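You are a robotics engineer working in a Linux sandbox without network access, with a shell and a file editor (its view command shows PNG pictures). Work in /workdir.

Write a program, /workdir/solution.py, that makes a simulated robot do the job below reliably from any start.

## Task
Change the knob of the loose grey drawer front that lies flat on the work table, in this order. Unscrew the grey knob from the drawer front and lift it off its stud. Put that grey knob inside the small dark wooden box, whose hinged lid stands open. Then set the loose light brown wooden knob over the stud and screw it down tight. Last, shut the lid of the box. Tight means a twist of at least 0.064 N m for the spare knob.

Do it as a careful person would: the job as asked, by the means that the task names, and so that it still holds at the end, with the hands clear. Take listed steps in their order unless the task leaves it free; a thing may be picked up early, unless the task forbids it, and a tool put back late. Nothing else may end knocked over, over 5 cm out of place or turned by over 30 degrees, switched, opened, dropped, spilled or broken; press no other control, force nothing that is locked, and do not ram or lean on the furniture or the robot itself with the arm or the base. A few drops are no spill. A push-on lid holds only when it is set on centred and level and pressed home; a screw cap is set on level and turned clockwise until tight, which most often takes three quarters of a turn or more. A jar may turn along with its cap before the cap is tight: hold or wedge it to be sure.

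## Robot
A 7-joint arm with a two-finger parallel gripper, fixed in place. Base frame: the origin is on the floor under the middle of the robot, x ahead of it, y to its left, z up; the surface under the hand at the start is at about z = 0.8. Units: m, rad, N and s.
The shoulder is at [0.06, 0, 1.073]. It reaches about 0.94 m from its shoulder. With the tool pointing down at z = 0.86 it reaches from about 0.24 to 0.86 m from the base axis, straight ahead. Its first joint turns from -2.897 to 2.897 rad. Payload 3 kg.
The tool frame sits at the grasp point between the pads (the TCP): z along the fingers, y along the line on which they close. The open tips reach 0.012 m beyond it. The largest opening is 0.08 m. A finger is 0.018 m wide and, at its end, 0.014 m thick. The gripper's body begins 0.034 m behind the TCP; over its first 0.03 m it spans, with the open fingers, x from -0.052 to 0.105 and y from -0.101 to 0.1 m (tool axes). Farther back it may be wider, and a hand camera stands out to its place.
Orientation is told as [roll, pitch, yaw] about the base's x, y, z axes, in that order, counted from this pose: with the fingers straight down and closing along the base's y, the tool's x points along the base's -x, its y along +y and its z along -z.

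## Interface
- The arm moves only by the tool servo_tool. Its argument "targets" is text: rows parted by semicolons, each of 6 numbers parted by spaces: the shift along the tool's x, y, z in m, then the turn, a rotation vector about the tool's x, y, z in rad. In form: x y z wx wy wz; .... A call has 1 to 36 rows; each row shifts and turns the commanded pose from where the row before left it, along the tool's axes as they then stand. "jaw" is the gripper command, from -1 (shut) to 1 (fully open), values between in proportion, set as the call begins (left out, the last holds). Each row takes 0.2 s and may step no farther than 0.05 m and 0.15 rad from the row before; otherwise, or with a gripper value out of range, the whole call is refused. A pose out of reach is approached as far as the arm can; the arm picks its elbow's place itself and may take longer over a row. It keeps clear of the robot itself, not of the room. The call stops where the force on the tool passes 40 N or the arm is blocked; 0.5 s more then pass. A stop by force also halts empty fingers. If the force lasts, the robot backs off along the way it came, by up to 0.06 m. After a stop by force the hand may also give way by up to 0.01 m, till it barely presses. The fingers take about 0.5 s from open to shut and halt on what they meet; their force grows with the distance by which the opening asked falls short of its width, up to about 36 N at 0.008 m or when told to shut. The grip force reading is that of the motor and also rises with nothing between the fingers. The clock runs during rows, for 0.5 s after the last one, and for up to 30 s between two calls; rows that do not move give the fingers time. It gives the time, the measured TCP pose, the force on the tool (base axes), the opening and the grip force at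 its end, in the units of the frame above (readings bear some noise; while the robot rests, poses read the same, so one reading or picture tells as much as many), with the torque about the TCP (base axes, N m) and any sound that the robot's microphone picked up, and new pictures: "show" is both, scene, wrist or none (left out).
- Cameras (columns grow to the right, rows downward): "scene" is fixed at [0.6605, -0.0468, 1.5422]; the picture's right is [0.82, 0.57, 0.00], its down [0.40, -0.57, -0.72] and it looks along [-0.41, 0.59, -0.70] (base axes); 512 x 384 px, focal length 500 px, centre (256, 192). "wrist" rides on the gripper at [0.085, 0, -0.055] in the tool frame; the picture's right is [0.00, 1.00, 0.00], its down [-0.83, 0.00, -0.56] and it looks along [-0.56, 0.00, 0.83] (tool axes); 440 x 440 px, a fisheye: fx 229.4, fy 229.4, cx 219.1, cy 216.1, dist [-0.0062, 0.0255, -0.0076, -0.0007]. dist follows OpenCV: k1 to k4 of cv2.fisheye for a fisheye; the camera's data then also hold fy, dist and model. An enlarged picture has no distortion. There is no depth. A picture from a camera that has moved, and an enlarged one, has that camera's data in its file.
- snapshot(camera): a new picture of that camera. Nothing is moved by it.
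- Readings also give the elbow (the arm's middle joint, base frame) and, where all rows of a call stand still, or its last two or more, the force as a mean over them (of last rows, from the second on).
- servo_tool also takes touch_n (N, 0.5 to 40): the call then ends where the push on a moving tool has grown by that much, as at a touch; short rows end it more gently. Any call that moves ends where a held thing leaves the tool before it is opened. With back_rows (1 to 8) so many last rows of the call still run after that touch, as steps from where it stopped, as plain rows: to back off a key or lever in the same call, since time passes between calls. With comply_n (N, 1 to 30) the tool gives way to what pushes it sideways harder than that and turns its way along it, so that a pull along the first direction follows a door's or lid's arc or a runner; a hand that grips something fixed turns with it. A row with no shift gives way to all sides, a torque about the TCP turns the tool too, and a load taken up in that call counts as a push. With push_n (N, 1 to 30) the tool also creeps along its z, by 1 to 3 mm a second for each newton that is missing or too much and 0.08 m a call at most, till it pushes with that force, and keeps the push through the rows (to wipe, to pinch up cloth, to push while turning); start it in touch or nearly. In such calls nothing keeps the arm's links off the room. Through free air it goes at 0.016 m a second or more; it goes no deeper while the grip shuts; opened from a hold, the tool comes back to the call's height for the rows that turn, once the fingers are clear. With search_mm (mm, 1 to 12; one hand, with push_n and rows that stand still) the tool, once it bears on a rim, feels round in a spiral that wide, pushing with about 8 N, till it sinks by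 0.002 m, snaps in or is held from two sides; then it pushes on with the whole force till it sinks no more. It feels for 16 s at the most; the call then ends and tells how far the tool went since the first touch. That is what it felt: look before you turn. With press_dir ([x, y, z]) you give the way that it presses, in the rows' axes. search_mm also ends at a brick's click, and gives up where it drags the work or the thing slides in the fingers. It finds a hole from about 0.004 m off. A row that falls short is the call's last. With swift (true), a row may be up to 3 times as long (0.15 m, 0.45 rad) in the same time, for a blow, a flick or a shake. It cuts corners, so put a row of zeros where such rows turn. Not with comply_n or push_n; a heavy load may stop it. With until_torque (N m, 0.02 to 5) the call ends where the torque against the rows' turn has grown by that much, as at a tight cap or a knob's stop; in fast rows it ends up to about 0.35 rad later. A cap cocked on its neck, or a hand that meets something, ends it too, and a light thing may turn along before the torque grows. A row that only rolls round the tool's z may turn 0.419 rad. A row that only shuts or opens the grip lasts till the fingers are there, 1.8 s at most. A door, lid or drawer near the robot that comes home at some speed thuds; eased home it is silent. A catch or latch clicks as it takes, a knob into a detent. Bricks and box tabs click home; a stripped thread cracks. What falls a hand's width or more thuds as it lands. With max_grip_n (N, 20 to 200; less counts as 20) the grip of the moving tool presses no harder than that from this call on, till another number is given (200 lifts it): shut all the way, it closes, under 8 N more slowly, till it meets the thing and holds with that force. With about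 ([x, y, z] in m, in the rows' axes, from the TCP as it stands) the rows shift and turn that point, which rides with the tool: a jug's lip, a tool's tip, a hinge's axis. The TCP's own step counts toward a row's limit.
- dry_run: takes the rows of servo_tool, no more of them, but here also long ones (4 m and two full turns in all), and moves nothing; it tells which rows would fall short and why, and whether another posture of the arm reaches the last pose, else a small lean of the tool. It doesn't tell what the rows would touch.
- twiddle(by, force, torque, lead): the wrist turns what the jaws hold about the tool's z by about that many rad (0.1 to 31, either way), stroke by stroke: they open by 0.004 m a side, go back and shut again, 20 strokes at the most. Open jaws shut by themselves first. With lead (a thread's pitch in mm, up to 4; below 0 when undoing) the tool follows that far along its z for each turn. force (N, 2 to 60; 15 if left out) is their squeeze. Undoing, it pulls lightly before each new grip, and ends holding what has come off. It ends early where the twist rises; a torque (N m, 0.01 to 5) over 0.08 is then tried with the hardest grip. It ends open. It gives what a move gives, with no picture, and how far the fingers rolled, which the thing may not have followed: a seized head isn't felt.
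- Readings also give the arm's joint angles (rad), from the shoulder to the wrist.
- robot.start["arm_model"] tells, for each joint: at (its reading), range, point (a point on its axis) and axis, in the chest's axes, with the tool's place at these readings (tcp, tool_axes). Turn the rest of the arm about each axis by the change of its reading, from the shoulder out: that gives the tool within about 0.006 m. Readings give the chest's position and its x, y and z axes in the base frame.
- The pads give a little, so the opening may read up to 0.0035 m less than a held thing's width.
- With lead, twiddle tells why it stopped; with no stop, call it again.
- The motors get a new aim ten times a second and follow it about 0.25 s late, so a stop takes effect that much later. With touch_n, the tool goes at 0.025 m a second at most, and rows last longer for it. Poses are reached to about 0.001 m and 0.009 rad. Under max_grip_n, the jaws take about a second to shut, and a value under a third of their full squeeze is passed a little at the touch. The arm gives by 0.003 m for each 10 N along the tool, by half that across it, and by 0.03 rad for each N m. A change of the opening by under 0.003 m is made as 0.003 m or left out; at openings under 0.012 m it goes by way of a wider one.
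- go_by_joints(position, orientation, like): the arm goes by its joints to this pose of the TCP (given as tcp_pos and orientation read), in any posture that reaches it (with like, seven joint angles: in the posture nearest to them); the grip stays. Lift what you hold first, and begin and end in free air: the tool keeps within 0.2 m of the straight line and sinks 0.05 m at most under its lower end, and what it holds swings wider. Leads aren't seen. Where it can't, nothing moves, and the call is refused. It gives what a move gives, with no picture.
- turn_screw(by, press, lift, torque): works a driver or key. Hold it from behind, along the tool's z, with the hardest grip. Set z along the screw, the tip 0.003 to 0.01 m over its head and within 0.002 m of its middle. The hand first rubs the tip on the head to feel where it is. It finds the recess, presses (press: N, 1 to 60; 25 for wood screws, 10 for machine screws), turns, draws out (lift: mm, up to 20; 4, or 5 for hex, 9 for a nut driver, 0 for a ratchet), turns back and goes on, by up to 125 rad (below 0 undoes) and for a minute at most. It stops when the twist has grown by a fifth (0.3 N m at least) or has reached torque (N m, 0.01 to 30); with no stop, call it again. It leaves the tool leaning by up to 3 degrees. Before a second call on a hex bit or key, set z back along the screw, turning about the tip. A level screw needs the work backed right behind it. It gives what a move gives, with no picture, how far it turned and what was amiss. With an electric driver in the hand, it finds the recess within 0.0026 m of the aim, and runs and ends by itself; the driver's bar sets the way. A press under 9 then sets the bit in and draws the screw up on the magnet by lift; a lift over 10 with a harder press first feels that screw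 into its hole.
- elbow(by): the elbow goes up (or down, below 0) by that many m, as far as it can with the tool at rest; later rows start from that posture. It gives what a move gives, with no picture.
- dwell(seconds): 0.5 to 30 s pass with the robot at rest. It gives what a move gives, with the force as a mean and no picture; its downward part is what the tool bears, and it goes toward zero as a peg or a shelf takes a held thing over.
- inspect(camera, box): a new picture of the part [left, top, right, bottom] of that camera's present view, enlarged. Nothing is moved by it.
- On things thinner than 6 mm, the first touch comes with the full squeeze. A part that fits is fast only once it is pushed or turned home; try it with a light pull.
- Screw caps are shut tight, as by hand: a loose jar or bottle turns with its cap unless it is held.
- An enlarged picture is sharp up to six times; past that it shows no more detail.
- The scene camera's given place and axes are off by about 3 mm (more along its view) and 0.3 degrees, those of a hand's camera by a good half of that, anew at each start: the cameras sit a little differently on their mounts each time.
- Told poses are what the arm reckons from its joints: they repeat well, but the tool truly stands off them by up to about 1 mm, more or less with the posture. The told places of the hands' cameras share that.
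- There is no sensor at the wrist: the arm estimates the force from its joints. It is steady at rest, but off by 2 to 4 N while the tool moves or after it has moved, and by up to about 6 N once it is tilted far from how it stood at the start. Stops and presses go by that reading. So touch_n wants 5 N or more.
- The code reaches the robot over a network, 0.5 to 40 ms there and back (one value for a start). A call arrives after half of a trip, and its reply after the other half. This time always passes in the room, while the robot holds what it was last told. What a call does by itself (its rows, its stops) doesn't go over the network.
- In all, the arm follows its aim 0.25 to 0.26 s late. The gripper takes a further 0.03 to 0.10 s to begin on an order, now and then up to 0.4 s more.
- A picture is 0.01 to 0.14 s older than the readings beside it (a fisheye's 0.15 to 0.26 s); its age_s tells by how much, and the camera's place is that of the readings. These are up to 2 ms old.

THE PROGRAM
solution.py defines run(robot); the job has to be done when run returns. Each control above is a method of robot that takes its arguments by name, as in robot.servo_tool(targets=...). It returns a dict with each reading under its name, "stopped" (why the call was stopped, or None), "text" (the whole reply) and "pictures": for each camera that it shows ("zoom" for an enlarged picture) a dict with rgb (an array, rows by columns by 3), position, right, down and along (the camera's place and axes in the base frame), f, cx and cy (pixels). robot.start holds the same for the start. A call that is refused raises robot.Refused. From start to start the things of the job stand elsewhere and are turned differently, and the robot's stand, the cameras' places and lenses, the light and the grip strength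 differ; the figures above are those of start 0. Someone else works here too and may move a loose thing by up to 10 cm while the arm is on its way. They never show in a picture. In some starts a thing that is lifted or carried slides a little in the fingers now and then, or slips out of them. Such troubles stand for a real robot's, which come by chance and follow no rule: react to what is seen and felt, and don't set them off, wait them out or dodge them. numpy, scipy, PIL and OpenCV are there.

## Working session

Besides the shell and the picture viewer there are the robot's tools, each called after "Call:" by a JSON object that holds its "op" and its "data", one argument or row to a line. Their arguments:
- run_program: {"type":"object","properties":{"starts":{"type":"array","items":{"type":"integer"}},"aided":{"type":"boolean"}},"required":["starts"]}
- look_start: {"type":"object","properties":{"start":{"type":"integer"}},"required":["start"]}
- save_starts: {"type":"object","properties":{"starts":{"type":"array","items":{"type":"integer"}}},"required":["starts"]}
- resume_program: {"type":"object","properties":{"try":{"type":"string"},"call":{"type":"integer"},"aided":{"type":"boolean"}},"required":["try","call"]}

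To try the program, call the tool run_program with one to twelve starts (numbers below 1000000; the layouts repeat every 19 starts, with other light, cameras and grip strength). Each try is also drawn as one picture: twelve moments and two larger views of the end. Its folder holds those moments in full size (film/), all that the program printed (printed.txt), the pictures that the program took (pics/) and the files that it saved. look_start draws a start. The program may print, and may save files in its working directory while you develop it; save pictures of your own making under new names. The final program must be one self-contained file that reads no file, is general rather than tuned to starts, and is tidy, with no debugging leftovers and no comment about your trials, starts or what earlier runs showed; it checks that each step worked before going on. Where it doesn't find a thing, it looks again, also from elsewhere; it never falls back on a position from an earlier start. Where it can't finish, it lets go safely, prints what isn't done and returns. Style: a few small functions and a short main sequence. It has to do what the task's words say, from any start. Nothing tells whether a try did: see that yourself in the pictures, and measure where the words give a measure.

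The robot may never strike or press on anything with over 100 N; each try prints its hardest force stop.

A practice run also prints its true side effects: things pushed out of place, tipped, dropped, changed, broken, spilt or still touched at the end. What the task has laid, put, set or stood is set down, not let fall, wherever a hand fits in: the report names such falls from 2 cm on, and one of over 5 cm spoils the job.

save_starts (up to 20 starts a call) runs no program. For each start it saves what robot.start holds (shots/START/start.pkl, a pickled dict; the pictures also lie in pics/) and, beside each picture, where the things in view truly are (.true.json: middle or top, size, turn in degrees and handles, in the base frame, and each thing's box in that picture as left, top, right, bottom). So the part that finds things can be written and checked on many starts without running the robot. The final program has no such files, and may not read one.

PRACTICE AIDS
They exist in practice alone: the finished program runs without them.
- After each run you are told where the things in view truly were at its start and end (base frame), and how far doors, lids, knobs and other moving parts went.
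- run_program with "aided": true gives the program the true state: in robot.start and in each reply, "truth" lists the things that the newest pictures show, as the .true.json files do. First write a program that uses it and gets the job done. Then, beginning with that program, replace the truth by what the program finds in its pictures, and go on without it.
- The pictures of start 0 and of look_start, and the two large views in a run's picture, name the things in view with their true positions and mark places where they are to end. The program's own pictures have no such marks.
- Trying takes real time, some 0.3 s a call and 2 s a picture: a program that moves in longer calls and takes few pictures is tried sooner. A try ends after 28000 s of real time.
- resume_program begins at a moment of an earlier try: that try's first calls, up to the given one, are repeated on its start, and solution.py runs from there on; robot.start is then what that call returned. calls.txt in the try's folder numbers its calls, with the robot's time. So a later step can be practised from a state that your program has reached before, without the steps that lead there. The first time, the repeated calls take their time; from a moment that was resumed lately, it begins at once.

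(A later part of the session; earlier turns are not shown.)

```bash
cd /workdir; grep -B8 -A3 "## stow: the arm fell" runs/030_start209/log.txt | cut -c1-170 | head -30; grep -B5 -A3 "came 0.10\|came -0.12" runs/030_start207/log.txt | cut -c1-150
```

```text
294 pic p71 zoom
   see old NONE 0.20/0.00 err -63.6 490.2 2.8 tilt 89/68
## stow: the grey knob is not to be seen
295 t517 n3  [0.1127, 0.6179, 1.2505] [-0.003, -0.002, -1.655] F [-0.13, 1.46, 0.87] M T 0.06 w 0.0557 q7 -3.259  
296 t518 n1 {'jaw': 0.3999999999999999} [0.1127, 0.6179, 1.2505] [-0.003, -0.002, -1.655] F [-0.12, 1.45, 0.88] M T 0.06 w 0.0557 q7 -3.259  
297 t518 n2  [0.1127, 0.6179, 1.2506] [-0.003, -0.002, -1.655] F [-0.13, 1.46, 0.85] M T 0.06 w 0.0557 q7 -3.259  
   plan 32 risk 0.00 top 1.251 to [0.46 0.43 1.05 2.52 0.   0.  ] 0.1s
298 t522 n33  [0.369, 0.4799, 1.1019] [-0.002, 0.004, -1.66] F [2.2, 2.2, 1.6]  T 0.02 w 0.0557 q7 -3.641  
## stow: the arm fell short
299 t523 n3  [0.369, 0.4799, 1.1019] [-0.002, 0.004, -1.66] F [2.08, 2.33, 1.61] M T 0.02 w 0.0557 q7 -3.641  
300 t524 n1 {'jaw': 0.3999999999999999} [0.3689, 0.4799, 1.1019] [-0.002, 0.004, -1.66] F [2.08, 2.32, 1.61] M T 0.02 w 0.0557 q7 -3.641  
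301 t524 n2  [0.3689, 0.4799, 1.1019] [-0.002, 0.004, -1.66] F [2.09, 2.28, 1.61] M T 0.02 w 0.0557 q7 -3.641  
157 t311 n11  [0.2839, 0.6179, 0.8625] [-0.002, -0.002, -2.218] F [0.0, -3.3, 6.0]  T 0.07 w 0.0346 q7 -2.571  
158 pic p12 wrist
159 t312 n2  [0.2841, 0.6174, 0.8734] [-0.002, -0.003, -2.21] F [-0.4, -0.7, -5.2]  T 0.02 w 0.0346 q7 -2.587  
   MOVED spare drawer front [0.285, 0.618, 0.82] 135.0 -> [0.285, 0.617, 0.831] 136.0 0 None
160 pic p13 wrist
   came 0.10
   came 0.95
161 t314 n5 {'touch_n': 7} [0.2843, 0.6178, 0.8633] [-0.002, -0.004, -2.22] F [0.7, -1.0, -5.0]  T -0.03 w 0.0346 q7 -2.571  
162 t315 n1 {'jaw': 0.3999999999999999} [0.2844, 0.6179, 0.8635] [-0.002, -0.004, -2.22] F [0.66, -0.16, -0.66] M T -0.05 w 0.0556 q7 -2.571  
--
221 t396 n11  [0.2822, 0.6178, 0.864] [0.002, 0.002, -2.01] F [-2.3, -5.6, 9.4]  T -0.03 w 0.0346 q7 -2.592  
   MOVED spare drawer front [0.284, 0.617, 0.831] 135.0 -> [0.283, 0.618, 0.82] 135.0 0 None
222 pic p26 wrist
223 t396 n2  [0.2829, 0.6184, 0.8752] [0.003, 0.0, -2.014] F [-0.8, 1.0, -1.4]  T 0.08 w 0.0346 q7 -2.599  
224 pic p27 wrist
   came -0.12
   came 0.96
225 t398 n5 {'touch_n': 7} [0.2821, 0.6176, 0.8638] [0.003, -0.001, -2.005] F [-1.1, -0.9, 0.8]  T -0.04 w 0.0346 q7 -2.601  stopped in row 5: the for
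226 t399 n1 {'jaw': 0.3999999999999999} [0.2821, 0.6176, 0.8638] [0.003, -0.001, -2.005] F [-0.51, -0.29, 1.09] M T -0.03 w 0.0554 q7 -2.601  
```

```bash
cd /workdir; ls; wc -l src/*; cat dev/build.sh; cat src/a_head.py
```

```text
dev
old
pics
runs
shots
solution.py
src
start0
summ.py
  140 src/a_head.py
  251 src/b_see.py
   93 src/c_plan.py
  193 src/d_hand.py
  446 src/e_steps.py
   51 src/old_c_plan.txt
 1174 total
#!/bin/bash
cd /workdir; cat src/[a-z]_*.py > solution.py
for f in "$@"; do cat dev/$f.py >> solution.py; done
python3 -c "import ast;ast.parse(open('solution.py').read())"; wc -l solution.py
"""Swap the knob of a loose drawer front, stow the old knob in a box and shut the box."""
from contextlib import suppress
from itertools import chain, product, takewhile
from typing import NamedTuple

import cv2
import numpy as np
from numpy.linalg import norm
from scipy import ndimage
from scipy.spatial.transform import Rotation

UP = np.array([0.0, 0.0, 1.0])
STILL = np.zeros(6)
SHOULDER = np.array([0.06, 0.0, 1.073])
TABLE = 0.8
LEDGE = TABLE + 0.0195      # round the drawer front's raised panel
PANEL = TABLE + 0.0275
STUD_TIP = TABLE + 0.0395
RIM = 0.075                 # height of the box without its lid
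LID_OPEN = np.radians(100)
STEM = 0.026                # from a knob's foot to the middle of its head
LEAD = 0.0007 / (2 * np.pi)  # of the thread, per radian
THREAD = 0.011              # the length of it that a knob takes up
TIGHT = 0.064
PRESS = 0.003               # how far the hand bears down on a knob, to keep the front still
LIFT = 0.012                # how far it raises one, to see whether the front hangs on it
ATTEMPTS = 12               # at each step of the job


class Mishap(Exception):
    """Something went wrong that another attempt may put right."""


# Geometry

class Pose(NamedTuple):
    place: np.ndarray
    axes: np.ndarray = np.eye(3)

    def apply(self, points):
        return self.place + np.asarray(points) @ self.axes.T

    def local(self, points):
        return (points - self.place) @ self.axes

    def then(self, other):
        return Pose(self.apply(other.place), self.axes @ other.axes)

    def inverse(self):
        return Pose(-self.place @ self.axes, self.axes.T)

    def nudged(self, step):
        """Shifted by step[:3] and turned by step[3:], both in base axes."""
        return Pose(self.place + step[:3], rotation(step[3:]) @ self.axes)


def rotation(vector):
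    return Rotation.from_rotvec(vector).as_matrix()


def unit(vector):
    return vector / norm(vector)


def heading(angle):
    return np.array([np.cos(angle), np.sin(angle), 0.0])


def direction(vector):
    return np.arctan2(vector[1], vector[0])


def tilt_of(axis, other=UP):
    return np.arccos(np.clip(axis @ other, -1, 1))


def at_height(place, height):
    return np.r_[place[:2], height]


def wrap(angle, about=0.0):
    return (angle - about + np.pi) % (2 * np.pi) - np.pi + about


def turned(yaw, tip=0.0):
    """Axes whose z is tipped from the vertical towards the heading yaw."""
    return rotation(yaw * UP) @ rotation([0, tip, 0])


def lattice(*ticks):
    return np.stack(np.meshgrid(*ticks, indexing='ij'), -1).reshape(-1, len(ticks))


def lathe(*profile):
    """Points on a turned part, from (radius, height) pairs in mm."""
    return np.array([r * heading(a) + h * UP for r, h in profile
                     for a in np.arange(36) * np.pi / 18]) / 1000


# The things. A shape is a list of convex parts. A knob's origin is the middle of its head,
# and the box's x points from its hinge to its front.

class Thing(NamedTuple):
    name: str
    shape: list
    colour: tuple   # weights of lightness, warmth and tint that set it off from its ground
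    least: float    # the agreement from which it counts as seen
    stances: list   # the ways it may rest


def on_lid(points, angle):
    """Box coordinates of points given from the hinge of a lid that is open by angle."""
    return Pose(np.array([-0.051, 0, RIM]), turned(0, -angle)).apply(points)


def all_round(step, stop=360, height=0.0, tip=0.0):
    return [Pose(height * UP, turned(yaw, tip)) for yaw in np.radians(np.arange(0, stop, step))]


KNOB = [part - STEM * UP for part in (
    lathe((11.5, 0), (8.1, 9.5)), lathe((8.1, 9.5), (9, 14.5)),
    lathe((9, 14.5), (17.5, 21.2), (18.2, 26.4), (18, 28.9), (15.2, 32.2), (13.7, 33.3), (5, 35)))]
RESTING = [Pose(STEM * UP), Pose(0.009 * UP, turned(0, np.pi)),
           *all_round(20, height=0.018, tip=1.2), *all_round(20, height=0.018, tip=1.55),
           *all_round(45, height=0.013, tip=2.7)]
FRONT = Thing('drawer front', [lattice((-0.142, 0.142), (-0.075, 0.075), (0, 0.018))],
              (0, -5, 0), 0.63, all_round(6, 180))
BOX = Thing('box', [lattice((-0.049, 0.049), (-0.074, 0.074), (0, RIM - 0.003)),
                    on_lid(lattice((0, 0.1), (-0.074, 0.074), (0.001, 0.012)), LID_OPEN),
                    on_lid(lattice((0.1, 0.115), (-0.015, 0.015), (0.005, 0.008)), LID_OPEN)],
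            (-1.4, 0, 0), 0.58, all_round(10))
OLD = Thing('grey knob', KNOB, (0, -4, 0), 0.36, RESTING)
OLD_ON_FRONT = OLD._replace(colour=(0, 0, 0), least=0.2)
OLD_IN_BOX = OLD._replace(colour=(2, 0, 0), least=0.44)
SPARE = Thing('wooden knob', KNOB, (0, 2.9, 0), 0.66, RESTING)
HELD = SPARE._replace(shape=[part + STEM * UP for part in KNOB], least=0.52)
TAB = Thing('tab', [lattice((-0.0075, 0.0075), (-0.015, 0.015), (0, 0.003))], (0.8, 2, 0), 0.45, [])
STUD = Thing('stud', [lathe((2, 0))], (5, -6, 0), 0.48, [Pose(np.zeros(3))])
```

```bash
cd /workdir; cat src/c_plan.py; cat src/d_hand.py
```

```text
# Keeping clear. A setting of the hand is x, y, z, its yaw and its tip about x and y.

# Blocks as low corner, high corner and rounding. In tool axes: the gripper's body in two parts,
# the camera's bracket, the flange and the fingers. The wrist has axes of its own.
HAND = [((-0.03, -0.102, -0.105), (0.03, 0.102, -0.034), 0),
        ((-0.03, -0.085, -0.15), (0.03, 0.085, -0.105), 0),
        ((-0.052, -0.02, -0.1), (0.105, 0.02, -0.036), 0),
        ((0, 0, -0.2), (0, 0, -0.15), 0.046),
        ((-0.01, -0.045, -0.034), (0.01, 0.045, 0.012), 0)]
WRIST = (-0.05, -0.08, 0), (0.04, 0, 0), 0.052
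CORNERS = np.vstack([lattice(*zip(low, high)) for low, high, _ in HAND[:3]])
BOX_TOP = np.vstack([lattice(np.linspace(-0.05, 0.05, 11), np.linspace(-0.075, 0.075, 16), [RIM]),
                     on_lid(lattice(np.linspace(0, 0.1, 11), np.linspace(-0.075, 0.075, 16),
                                    (0, 0.012)), LID_OPEN), *BOX.shape[2:]])
FRONT_TOP = lattice(np.linspace(-0.14, 0.14, 15), np.linspace(-0.07, 0.07, 8), [PANEL - TABLE])
OBSTACLES = [(BOX, BOX_TOP, 0.03), (FRONT, FRONT_TOP, 0.008), (SPARE, KNOB[2][::3], 0.005)]


def tool_at(setting):
    """The tool's pose: fingers down and camera opposite the yaw's heading, then tipped."""
    return Pose(setting[:3], rotation([*setting[4:], 0]) @ turned(setting[3], np.pi))


def setting_of(tool, near):
    """The setting for a pose of the tool, with the yaw closest to near."""
    tip = np.cross(tool.axes[:, 2], UP) / np.sinc(np.arccos(min(-tool.axes[2, 2], 1)) / np.pi)
    return np.r_[tool.place, wrap(direction(-rotation(-tip) @ tool.axes[:, 0]), near), tip[:2]]


def leaning(place, yaw, lean=0.0):
    """A setting whose fingers lean towards the yaw's heading."""
    return np.r_[place, yaw, lean * heading(yaw - np.pi / 2)[:2]]


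def backed(setting, distance):
    return np.r_[tool_at(setting).apply(-distance * UP), setting[3:]]


def raised(setting, height):
    return backed(setting, max(0, height - setting[2]) / np.cos(norm(setting[4:])))


def lifts(setting, height):
    """Two ways up to a height: back along the fingers, or straight up while righting the hand."""
    return raised(setting, height), raised(leaning(setting[:3], setting[3]), height)


def easy_yaw(place):
    """The yaw that leaves the last joint in the middle of its range."""
    return direction(place - SHOULDER) + 0.85


def attitudes(place):
    """Settings at a place, each with a small cost for how far it winds up the last joint."""
    return [(0.02 * turn ** 2, leaning(place, easy_yaw(place) + turn, lean))
            for turn, lean in lattice(np.linspace(-2.5, 2.5, 51), np.linspace(-0.7, 0.7, 15))]


def at_box(box, point):
    """A setting at a point in box coordinates, with the hand's back towards the lid."""
    return leaning(box.apply(point), wrap(direction(-box.axes[:, 0]), easy_yaw(box.place)))


def between(*stations, pace=0.035):
    """Settings along straight legs, close enough to each other to be rows."""
    way = []
    for start, goal in zip(stations, stations[1:]):
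        count = max(norm((goal - start)[:3]) / pace, norm((goal - start)[3:]) / 0.125)
        way.extend(np.linspace(start, goal, int(count) + 2) if count else [])
    return way or [stations[-1]]


def wrist(tool):
    along = tool.axes[:, 2]
    flange = tool.place - 0.207 * along
    side = unit(np.cross(along, flange - SHOULDER))
    out = np.cross(side, along)
    return Pose(flange - 0.088 * out, np.array([out, side, along]).T)


def distances(points, low, high, rounding):
    beyond = np.maximum(low - points, points - high)
    return norm(beyond.clip(0), axis=1) + beyond.max(1).clip(None, 0) - rounding


def gap(tool, points, count=1):
    """The mean distance between the hand and so many of the points that are nearest to it."""
    points = points[np.abs(points - tool.apply(-0.1 * UP)).max(1) < 0.25]
    gaps = np.min([distances(wrist(tool).local(points), *WRIST),
                   *(distances(tool.local(points), *block) for block in HAND)], axis=0)
    return np.sort(np.r_[gaps, np.ones(count)])[:count].mean()


# The robot

def row(start, goal):
    step = start.inverse().then(goal)
    return np.r_[step.place, Rotation.from_matrix(step.axes).as_rotvec()]


class Hand:
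    def __init__(self, robot):
        self.robot, self.state = robot, robot.start
        self.carrying, self.stuck = False, False

    @property
    def pose(self):
        axes = Rotation.from_euler('xyz', self.state['orientation']).as_matrix() @ turned(0, np.pi)
        return Pose(np.array(self.state['tcp_pos']), axes)

    @property
    def setting(self):
        bearing = direction(self.pose.place - SHOULDER)
        return setting_of(self.pose, bearing - self.state['joint angles'][6])

    @property
    def holding(self):
        return self.carrying and self.state['gripper_width'] > 0.012

    def run(self, rows, **options):
        """Run rows; True if they ended early at a touch or twist that the options watch for."""
        text = ';'.join(' '.join(f'{value:.5f}' for value in values) for values in rows)
        self.state = self.robot.servo_tool(targets=text, **options)
        stopped = self.state['stopped']
        if stopped and 'asked' not in stopped:
            raise Mishap(stopped)
        return bool(stopped)

    def follow(self, way, **options):
        """Pass through settings, or as far as a touch that the options watch for."""
        for first in range(0, len(way), 35):
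            poses = [self.pose, *map(tool_at, way[first:first + 35])]
            if self.run([*map(row, poses, poses[1:]), STILL], **options):
                return
            if norm(row(self.pose, poses[-1]) / np.repeat([0.02, 0.15], 3)) > 1:
                self.stuck = True
                raise Mishap('the arm fell short')

    def move(self, goal, pace=0.02):
        self.follow(between(self.setting, goal, pace=pace))

    def feel(self, goal):
        """Move slowly and stop at a touch; tells how far short of the goal that was."""
        self.follow(between(self.setting, goal, pace=0.004), touch_n=7)
        return norm(goal[:3] - self.pose.place)

    def creep(self, goal):
        if self.feel(goal) > 0.004:
            raise Mishap('the hand met something')

    def rise(self, height):
        self.run([np.r_[height / 2 * self.pose.axes[2], 0, 0, 0]] * 2)

    def roll(self, angle, pace=0.4, **options):
        """Turn clockwise, as seen from above."""
        count = int(abs(angle) / pace) + 1
        return self.run([np.r_[np.zeros(5), angle / count]] * count, **options)

    def open(self, width=0.056):
        self.carrying = False
        self.run([STILL], jaw=width / 0.04 - 1)

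    def grip(self, force=20):
        self.run([STILL], jaw=-1, max_grip_n=force)
        if not 0.012 < self.state['gripper_width'] < 0.045:
            raise Mishap('the fingers missed their hold')

    def back_off(self):
        """Let go of all but a knob that is being carried, and draw back."""
        self.run([STILL] * 3)
        if not self.holding:
            self.open()
        with suppress(Mishap):
            self.move(raised(self.setting, 0.9))
        if self.stuck:
            self.unwind()

    def unwind(self):
        """Rise as far as the arm will go, and return by the joints to the first posture."""
        with suppress(Mishap):
            self.move(np.r_[at_height(self.pose.place, 1.15), self.setting[3:]])
        home, self.stuck = self.robot.start, False
        self.state = self.robot.go_by_joints(
            position=home['tcp_pos'], orientation=home['orientation'], like=home['joint angles'])


class Cell:
    """What is known about the table: it finds things and keeps the hand clear of them."""

    def __init__(self, robot):
        self.robot, self.hand = robot, Hand(robot)
        self.known, self.clutter = {}, np.zeros((0, 3))
        self.bias = np.zeros(3)         # of the hand camera's told place, in tool axes
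        self.gap = 0.0                  # between the drawer front and the knob on its stud
        self.survey = []                # the overview pictures from before the work
        self.tried = []                 # places where a knob was sought in vain
        self.blocked = []               # grasps at which something was in the way or hid the knob
        self.lots = np.random.default_rng(0)
        self.held = None                # the pose of a fetched knob, in tool axes
        self.lens, self.mount = robot.start['pictures']['wrist'], self.hand.pose

    def look(self, camera='wrist', box=None):
        if box:
            pic = self.robot.inspect(camera=camera, box=box)['pictures']['zoom']
        else:
            pic = self.robot.snapshot(camera=camera)['pictures'][camera]
        shift = self.hand.pose.axes @ self.bias * (camera == 'wrist')
        return dict(pic, tones=tones(pic), position=np.array(pic['position']) - shift)

    def zoom(self, place, radius):
        place = self.mount.apply(self.hand.pose.local(place))
        half = max(37, self.lens['f'] * radius / norm(place - self.lens['position']))
        middle = project(self.lens, place).clip(half, len(self.lens['rgb']) - half)
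        return self.look(box=[int(edge) for edge in (*(middle - half), *(middle + half))])

    def look_from(self, station):
        self.go(station)
        return dict(self.look(), station=station)

    def overviews(self, bearings):
        """Pictures from high above: of the near part of the table, then of its far part."""
        for radius, lean, order in (0.62, 0, 1), (0.77, -0.4, -1):
            for bearing in bearings[::order]:
                place = at_height(SHOULDER + radius * heading(bearing), 1.25)
                yield self.look_from(leaning(place, bearing + np.pi, lean))

    def views(self, centre):
        """Pictures in which to seek a thing, each with the spots at which to seek it."""
        yield self.look(), ground(centre, 0.21)
        yield self.look('scene'), ground(centre, 0.9)
        for pic in self.overviews(direction(centre - SHOULDER) + np.array([0, -0.4, 0.4])):
            yield pic, ground(centre, 0.6)

    def find(self, thing, views=()):
        """Look where the thing was, then all over the scene, then from other places."""
        last = self.known.get(thing.name, self.hand.pose)
        for pic, spots in chain(views, self.views(last.place)):
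            for pose in sightings(pic, thing, spots):
                self.known[thing.name] = pose
                return pose
        raise Mishap(f'the {thing.name} is not to be seen')

    def risk(self, setting):
        """Zero with room to spare, 2 when things get tight and 20 when the hand may touch."""
        tool = tool_at(setting)
        want = [(0.03 - gap(tool, self.clutter, 4)) / 0.02,
                (TABLE + 0.015 - tool.apply(CORNERS)[:, 2].min()) / 0.008,
                (abs(norm(wrist(tool).place - SHOULDER) - 0.448) - 0.258) / 0.008]
        for thing, top, margin in OBSTACLES:
            if thing.name in self.known:
                want.append(2 - 2 * gap(tool, self.known[thing.name].apply(top)) / margin)
        want = np.maximum(want, 0)
        return (want ** 2 + want ** 4).sum()

    def safest(self, options):
        """Of the options, given as (cost, settings), the settings with the least cost and risk.

        Near ties are drawn by lot, so that a second attempt sees things from another side.
        """
        least, choice = np.inf, None
        options = [(cost + self.lots.uniform(0, 0.025), way) for cost, way in options]
        for cost, way in sorted(options, key=lambda option: option[0]):
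            if cost >= least:
                break
            risks = list(takewhile(lambda risk: cost + risk < least, map(self.risk, way)))
            if len(risks) == len(way) and cost + max(risks) + np.mean(risks) < least:
                least, choice = cost + max(risks) + np.mean(risks), way
        return choice

    def go(self, goal):
        """Back off, cross over low, if need be by a detour, and come in to the goal."""
        start, options = self.hand.setting, []
        across = np.r_[heading(direction(goal - start) + np.pi / 2), 0, 0, 0]
        for height, aside in lattice(np.arange(0.895, 1.2, 0.03), np.linspace(-0.24, 0.24, 7)):
            for up, down in product(lifts(start, height), lifts(goal, height)):
                out, back = up + aside * across, down + aside * across
                for corner in out, np.r_[out[:3], back[3:]], np.r_[back[:3], out[3:]]:
                    way = between(start, up, out, corner, back, down, goal)
                    options.append((height + 0.001 * len(way) + 0.2 * abs(aside), way))
        way = self.safest(options)
        if max(map(self.risk, way)) > max(self.risk(start), self.risk(goal)) + 12:
            raise Mishap('there is no safe way')
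        self.hand.follow(way)
        self.hand.move(goal)
```

```bash
cd /workdir; cat src/e_steps.py
```

```text
# At the stud

def over_stud(cell, height):
    return at_height(cell.known[FRONT.name].place, height)


def sweep(cell):
    """The least and the greatest yaw of the widest stroke that there is room for."""
    place = over_stud(cell, PANEL + STEM)
    way = cell.safest([(0.05 * abs(middle) - 0.3 * half,
                        [leaning(place, easy_yaw(place) + middle + turn)
                         for turn in np.linspace(-half, half, 25)])
                       for half in (2.1, 1.05, 0.5)
                       for middle in np.linspace(-1, 1, 13) * (2.7 - half)])
    return way[0][3], way[-1][3]


def bare_stud(cell):
    """The tip of the stud, or None if it is not to be seen from where the hand is."""
    tip = over_stud(cell, STUD_TIP)
    stud = locate(cell.zoom(tip, 0.025), STUD, tip, reach=0.014)
    return stud.place if stud else None


def front_view(cell, yaw):
    """Go to where the drawer front is in full view, and find it afresh."""
    cell.go(leaning(over_stud(cell, 1.04), yaw))
    cell.find(FRONT)


def stud_is_bare(cell, yaw):
    front_view(cell, yaw)
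    cell.go(leaning(over_stud(cell, 0.905), yaw))
    return bare_stud(cell) is not None


def stroke(cell, start, end, **options):
    """Take a fresh grip on the knob on the stud and turn it; True if its torque ended that."""
    hand = cell.hand
    hand.open()
    hand.roll(hand.setting[3] - start)
    hand.rise(PANEL + STEM + cell.gap - hand.pose.place[2])
    hand.grip()
    hand.rise(-PRESS)
    stopped = hand.roll(start - end, **options)
    cell.gap = np.clip(cell.gap - LEAD * (start - hand.setting[3]), 0, THREAD)
    return stopped


def on_thread(cell):
    """Raise the knob a little, and put it back unless it is seen to leave the drawer front."""
    hand, start, before = cell.hand, cell.hand.setting, cell.look()
    across = np.arange(-0.012, 0.013, 0.002)
    knob = start[:3] + lattice(across, across, np.arange(-0.02, 0.009, 0.002))
    face = cell.known[FRONT.name].apply(
        lattice(np.arange(-0.14, 0.14, 0.002), np.arange(-0.076, 0.077, 0.001), [PANEL - TABLE]))
    pixels = project(before, face) - (before['cx'], before['cy'])
    face = face[(pixels[:, 1] < 10) & (norm(pixels, axis=1) < 0.94 * before['f'])]  # in full view
    hand.rise(PRESS + LIFT)
    after = cell.look()
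    front_came, knob_came = (came_along(before, after, points) for points in (face, knob))
    if front_came > 0.2:
        hand.rise(-LIFT)
    elif front_came < -0.2 and knob_came > 0.4:
        hand.rise(LIFT)
    else:
        hand.feel(start)
        hand.open()
        raise Mishap('the knob has slid in the fingers')
    return front_came > 0


def twist(hand):
    """The torque that the knob stands against a further slow turn.

    The reading drifts while the arm moves, so it is taken from its drop as the fingers let go.
    """
    hand.rise(-1.5 * PRESS)
    hand.roll(0.12, pace=0.02)
    torque = hand.state['torque'][2]
    hand.open()
    return torque - hand.state['torque'][2]


# At the box

def box_view(cell):
    """Go to where the open box is in full view, and find it afresh."""
    cell.go(at_box(cell.known[BOX.name], (-0.07, 0, 0.25)))
    return cell.find(BOX)


def bring_to_box(cell):
    """Carry the knob low to the box's opening, but look from above if the box has been moved."""
    box = cell.known[BOX.name]
    seen = locate(cell.look('scene'), BOX, box.place, reach=0.11)
    if not seen or norm(seen.place - box.place) < 0.02:
        cell.go(at_box(box, (0.03, 0, 0.135)))
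        body = BOX._replace(shape=BOX.shape[:1], least=0.45, stances=[Pose(np.zeros(3), box.axes)])
        if box := locate(cell.look(), body, box.place, reach=0.01):
            return box
    box = box_view(cell)
    cell.go(at_box(box, (0.03, 0, 0.135)))
    return box


def lies_in_box(cell):
    box = box_view(cell)
    return locate(cell.zoom(box.place, 0.09), OLD_IN_BOX, box.place + 0.008 * UP, reach=0.05)


def lid_is_shut(cell):
    """Whether the lid's brass tab lies at the front of the box."""
    box = cell.known[BOX.name]
    cell.go(at_box(box, (-0.07, 0, 0.25)))
    tab = TAB._replace(stances=[Pose(np.zeros(3), box.axes)])
    return locate(cell.look(), tab, box.apply(on_lid((0.1075, 0, 0.005), 0)), reach=0.01)


# Loose knobs

def knob_sightings(cell, thing):
    """Go over the survey's stations again and give the poses at which a knob may lie.

    The grey knob hardly stands out: on the drawer front it takes a nearer view, and elsewhere
    it is sought where something has changed since the survey.
    """
    if thing is OLD:
        front_view(cell, sweep(cell)[0])
    elif thing.name in cell.known:
        yield cell.known.pop(thing.name)
    front = cell.known[FRONT.name]
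    panel = front.apply(lattice((-0.09, 0, 0.09), (-0.03, 0.03), [PANEL - TABLE]))
    if thing is OLD:
        yield from sightings(cell.zoom(front.place, 0.17), OLD_ON_FRONT, panel)
    for before in cell.survey[1:] + cell.survey[:1]:
        pic = cell.look_from(before['station'])
        if thing is OLD:
            spots = newcomers(pic, before, ground(front.place, 0.5, 0.01))
            yield from filter(None, [knob_near(cell, OLD, spot) for spot in spots])
        else:
            yield from sightings(pic, thing, np.vstack([ground(front.place, 0.45), panel]))


def level_at(cell, place):
    """The point on the drawer front or on the table that lies under a place."""
    inset = ((0.142, 0.075) - np.abs(cell.known[FRONT.name].local(place)[:2])).min()
    return at_height(place, PANEL if inset > 0.022 else LEDGE if inset > 0 else TABLE)


def ground_under(knob):
    return knob.apply(np.vstack(KNOB))[:, 2].min()


def hold_on(knob):
    """Where to grasp a knob: by its head, with the fingertips clear of the ground."""
    return at_height(knob.place, max(knob.place[2] + 0.001, ground_under(knob) + 0.018))


def best_grasp(cell, knob):
    """A grasp across the knob's axis, and as nearly along it as there is room for."""
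    options = []
    for cost, setting in attitudes(hold_on(knob)):
        axis = knob.axes[:, 2] @ tool_at(setting).axes
        cost += min(30 * axis[1] ** 2, 1.5) + 0.5 * tilt_of(-axis)
        cost += 4 * sum(norm((setting - other) * (20, 20, 20, 1, 2, 2)) < 0.7
                        for other in cell.blocked)
        options.append((cost, [setting, backed(setting, 0.06)]))
    return cell.safest(options)[0]


def knob_near(cell, thing, place):
    """The pose of the knob in a close view of a place, or None."""
    pic, level = cell.zoom(place, 0.055), level_at(cell, place)
    if thing is SPARE:
        return locate(pic, SPARE, level, reach=0.025)
    knob = locate(pic, OLD_ON_FRONT if level[2] > TABLE else OLD, level, reach=0.025)
    return knob if knob and agreement(pic, SPARE, knob) < 0.38 else None


def close_look(cell, thing, knob):
    """Hover over a sighting and look, again if it lies otherwise; gives the knob and a grasp."""
    for seen_before in range(3):
        grasp, guess = best_grasp(cell, knob), knob
        if cell.risk(grasp) > 30:
            return None
        cell.go(backed(grasp, 0.06))
        knob = knob_near(cell, thing, guess.place)
        if not knob:
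            cell.blocked.append(grasp)
            return (guess, grasp) if seen_before else None
        if tilt_of(knob.axes[:, 2], guess.axes[:, 2]) < 0.4:
            break
    return knob, np.r_[hold_on(knob), grasp[3:]]


def fetch(cell, thing):
    """Pick up a loose knob, trying the sightings in turn until a close look bears one out."""
    hand = cell.hand
    for sighting in knob_sightings(cell, thing):
        if sum(norm((sighting.place - place)[:2]) < 0.03 for place in cell.tried) < 2:
            cell.tried.append(sighting.place)
            if found := close_look(cell, thing, sighting):
                break
    else:
        cell.tried.clear()
        raise Mishap(f'the {thing.name} is not to be seen')
    knob, grasp = found
    hand.move(backed(grasp, 0.04))
    if hand.feel(grasp) > 0.007:
        cell.blocked.append(grasp)
        raise Mishap('the hand met something')
    hand.grip(30)
    hand.carrying, cell.held = True, hand.pose.inverse().then(knob)
    cell.tried, cell.blocked = [], []
    hand.move(backed(grasp, 0.05), pace=0.012)


def set_aside(cell):
    """Put the knob in the hand down on the drawer front, as upright as there is room for."""
    hand, options = cell.hand, []
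    for spot in cell.known[FRONT.name].apply(lattice((-0.07, 0.07), [0], [PANEL - TABLE])):
        for cost, setting in attitudes(spot):
            knob = tool_at(setting).then(cell.held)
            setting[:3] += spot - at_height(knob.place, ground_under(knob))
            options.append((cost + 2 * tilt_of(knob.axes[:, 2]),
                            [setting, setting + np.r_[0.04 * UP, 0, 0, 0]]))
    down, hover = cell.safest(options)
    cell.go(hover)
    hand.feel(down - np.r_[0.02 * UP, 0, 0, 0])
    hand.open()
    hand.move(backed(hand.setting, 0.06))


def touching_foot(cell):
    """Measure the pose of the spare knob's foot while it bears on the stud's tip."""
    tool = cell.hand.pose
    head = tool.then(cell.held)
    pic = cell.zoom(head.place, 0.045)
    far_rim = project(pic, head.place + 0.012 * np.array(pic['down']))
    pic['tones'][int(far_rim[1]):] = np.nan     # it fades into the ground
    guess = Pose(at_height(head.apply(-STEM * UP), STUD_TIP), head.axes)
    starts = [guess.nudged(np.r_[0, 0, 0, tip * tool.axes[:, 1]]) for tip in (-0.15, 0, 0.15)]
    steps = np.diag([0.004, 0.004, 0, 0.12, 0.12, 0])[[0, 1, 3, 4]]
    for foot in fit(pic, HELD, starts, steps):
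        cell.held = tool.inverse().then(Pose(foot.apply(STEM * UP), foot.axes))
        return foot
    raise Mishap('the wooden knob has slid in the fingers')


def upright(held, foot, spin):
    """The setting that holds the knob upright with its foot at a place."""
    axis = -held.axes[:, 2]
    level = Pose(held.place, rotation(np.cross(UP, axis) / np.sinc(tilt_of(axis) / np.pi)))
    return setting_of(Pose(foot + STEM * UP, turned(spin, np.pi)).then(level.inverse()), spin)


# The job

def survey(cell):
    """Find the things, and map whatever else stands on the table."""
    scene = cell.look('scene')
    everywhere = [(scene, ground(cell.hand.pose.place, 0.9))]
    front, box = (cell.find(thing, everywhere).place for thing in (FRONT, BOX))
    first = direction(front - SHOULDER)
    apart = wrap(direction(box - SHOULDER) - first)
    cell.hand.open()
    cell.survey = pics = list(cell.overviews(first + apart * np.array([-0.4, 0.2, 0.8, 1.4])))
    cell.clutter = clutter([scene, *pics], (front + box) / 2)
    cell.find(FRONT, [(pics[1], ground(front, 0.21))])
    cell.find(BOX, [(pics[2], ground(box, 0.21))])
    cell.find(SPARE, [(pic, ground(front, 0.45)) for pic in pics[1:]])


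def unscrew(cell):
    """Turn the old knob until it lifts off alone."""
    hand = cell.hand
    low, high = sweep(cell)
    if stud_is_bare(cell, low):
        return
    hand.creep(leaning(over_stud(cell, PANEL + STEM + cell.gap), low))
    hand.grip()
    hand.rise(-PRESS)
    for _ in range(int(150 / (high - low))):
        if cell.gap > 0.85 * THREAD and not on_thread(cell):
            hand.carrying, cell.held = True, Pose(np.zeros(3), turned(0, np.pi))
            return
        stroke(cell, low, high)
    raise Mishap('the grey knob turns without end')


def stow(cell):
    """Set the old knob down in the box."""
    hand = cell.hand
    if not hand.holding:
        if lies_in_box(cell):
            return
        fetch(cell, OLD)
    box = bring_to_box(cell)
    hand.move(at_box(box, (0.013, 0, 0.135)))
    if hand.feel(at_box(box, (0.013, 0, 0.0435))) > 0.015:
        raise Mishap('the hand met something')
    hand.open(0.05)
    hand.move(at_box(box, (0.013, 0, 0.25)))
    if not lies_in_box(cell):
        raise Mishap('the grey knob is not in the box')


def calibrate(cell):
    """Learn how the hand camera sits on its mount by viewing the stud from four places."""
    hand, terms, seen = cell.hand, [], []
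    if not stud_is_bare(cell, sweep(cell)[1]):
        raise Mishap('the stud is not bare')
    hover = over_stud(cell, 0.885)
    tours = [(0.01 * abs(turn), [leaning(hover + aside * heading(yaw), yaw)
                                 for yaw in easy_yaw(hover) + turn + np.array([1.2, -1.2])
                                 for aside in (0, 0.06)]) for turn in np.linspace(-1.5, 1.5, 11)]
    for setting in cell.safest(tours):
        cell.go(setting)
        tip = bare_stud(cell)
        if tip is None:
            raise Mishap('the stud is not to be seen')
        ray = tip - hand.pose.apply(cell.mount.local(cell.lens['position']))
        terms.extend(np.c_[np.eye(2), np.c_[np.eye(2), -ray[:2] / ray[2]] @ hand.pose.axes])
        seen.extend(tip[:2])
    solved = np.linalg.lstsq(terms, seen, rcond=None)[0]
    if np.abs(terms @ solved - seen).max() > 0.0012:
        raise Mishap('the views of the stud disagree')
    cell.bias += solved[2:]


def set_on_stud(cell, spin):
    """Lower the spare knob until it bears centred and upright on the stud; gives the stud's tip."""
    hand = cell.hand
    cell.go(upright(cell.held, over_stud(cell, STUD_TIP + 0.025), spin))
    tip = bare_stud(cell)
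    if tip is None:
        front_view(cell, spin)
        raise Mishap('the stud is not where it was')
    for height in 0.012, 0.003, 0.003, 0.003:
        hand.move(upright(cell.held, tip + height * UP, spin), pace=0.008)
        if hand.feel(upright(cell.held, tip - 0.006 * UP, spin)) < 0.002:
            raise Mishap('the wooden knob missed the stud')
        foot = touching_foot(cell)
        if norm(foot.place - tip) < 0.001 and tilt_of(foot.axes[:, 2]) < 0.045:
            break
    return tip


def start_thread(cell):
    """Set the spare knob on the stud and turn it until the thread has caught."""
    hand = cell.hand
    fetch(cell, SPARE)
    if tilt_of(cell.held.axes[:, 2], -UP) > 0.35:
        raise Mishap('the wooden knob has to be stood up first')
    tip, turn = over_stud(cell, STUD_TIP), np.linspace(0, -2, 19)
    spins = easy_yaw(tip) + np.linspace(-0.6, 2.6, 17)
    spin = cell.safest([(0.02 * (spin - spins[8]) ** 2,
                         [upright(cell.held, tip, yaw) for yaw in spin + turn])
                        for spin in spins])[0][3]
    tip = set_on_stud(cell, spin)
    hand.follow([upright(cell.held, tip - 0.002 * UP, yaw) for yaw in spin + turn])
    if not on_thread(cell):
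        raise Mishap('the thread did not catch')
    hand.open()
    hand.move(backed(hand.setting, 0.04))


def knob_on_stud(cell, yaw):
    """Hover over the stud and measure the spare knob on it; False if it is not there."""
    cell.go(leaning(over_stud(cell, 0.905), yaw))
    foot = over_stud(cell, PANEL + 0.005)
    knob = locate(cell.zoom(foot + STEM * UP, 0.045), SPARE._replace(stances=RESTING[:1]), foot,
                  reach=0.016, depth=0.013)
    if knob:
        cell.known[FRONT.name] = cell.known[FRONT.name]._replace(place=at_height(knob.place, TABLE))
        cell.gap = knob.place[2] - PANEL - STEM
    return knob is not None


def screw_on(cell):
    """Screw the spare knob down until it stands a twist well over the one that is asked for."""
    hand = cell.hand
    if hand.holding:
        set_aside(cell)
    low, high = sweep(cell)
    if stud_is_bare(cell, high) or not knob_on_stud(cell, high):
        start_thread(cell)
        low, high = sweep(cell)
        if not knob_on_stud(cell, high):
            raise Mishap('the wooden knob is not on the stud')
    hand.creep(leaning(over_stud(cell, PANEL + STEM + cell.gap), high))
    if not any(stroke(cell, high, low, pace=0.28, until_torque=0.18) and twist(hand) > 2 * TIGHT
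               for _ in range(int(300 / (high - low)))):
        raise Mishap('the wooden knob turns without end')
    if not knob_on_stud(cell, hand.setting[3]) or cell.gap > 0.003:
        raise Mishap('the wooden knob is not down on the drawer front')


def shut_lid(cell):
    """Take the lid by its tab and ease it down."""
    if lid_is_shut(cell):
        return
    if not lies_in_box(cell):
        stow(cell)
    hand, box = cell.hand, cell.known[BOX.name]
    arc = [at_box(box, on_lid((0.112, 0, 0.0065), angle) + 0.006 * UP)
           for angle in np.radians(np.r_[np.linspace(100, 10, 24), np.linspace(10, -1, 34)])]
    cell.go(backed(arc[0], 0.04))
    hand.creep(arc[0])
    hand.grip()
    hand.follow(arc[:24])
    hand.follow(arc[24:], touch_n=6)
    hand.open()
    hand.move(raised(hand.setting, 1.05))
    if not lid_is_shut(cell):
        raise Mishap('the lid is still open')


def attempt(cell, step):
    """Do a step, backing off and starting over after each mishap; True if it got done."""
    for _ in range(ATTEMPTS):
        try:
            step(cell)
            return True
        except (Mishap, cell.robot.Refused) as mishap:
            print(f'{step.__name__}: {mishap}')
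            with suppress(Mishap, cell.robot.Refused):
                cell.hand.back_off()
    return False


def let_go(cell):
    if cell.hand.holding:
        set_aside(cell)
    cell.hand.back_off()


def run(robot):
    cell = Cell(robot)
    steps = [survey, unscrew, stow, calibrate, screw_on, shut_lid]
    while steps and attempt(cell, steps[0]):
        steps.pop(0)
    if steps:
        attempt(cell, let_go)
        print('Not done:', ', '.join(step.__name__ for step in steps))
```

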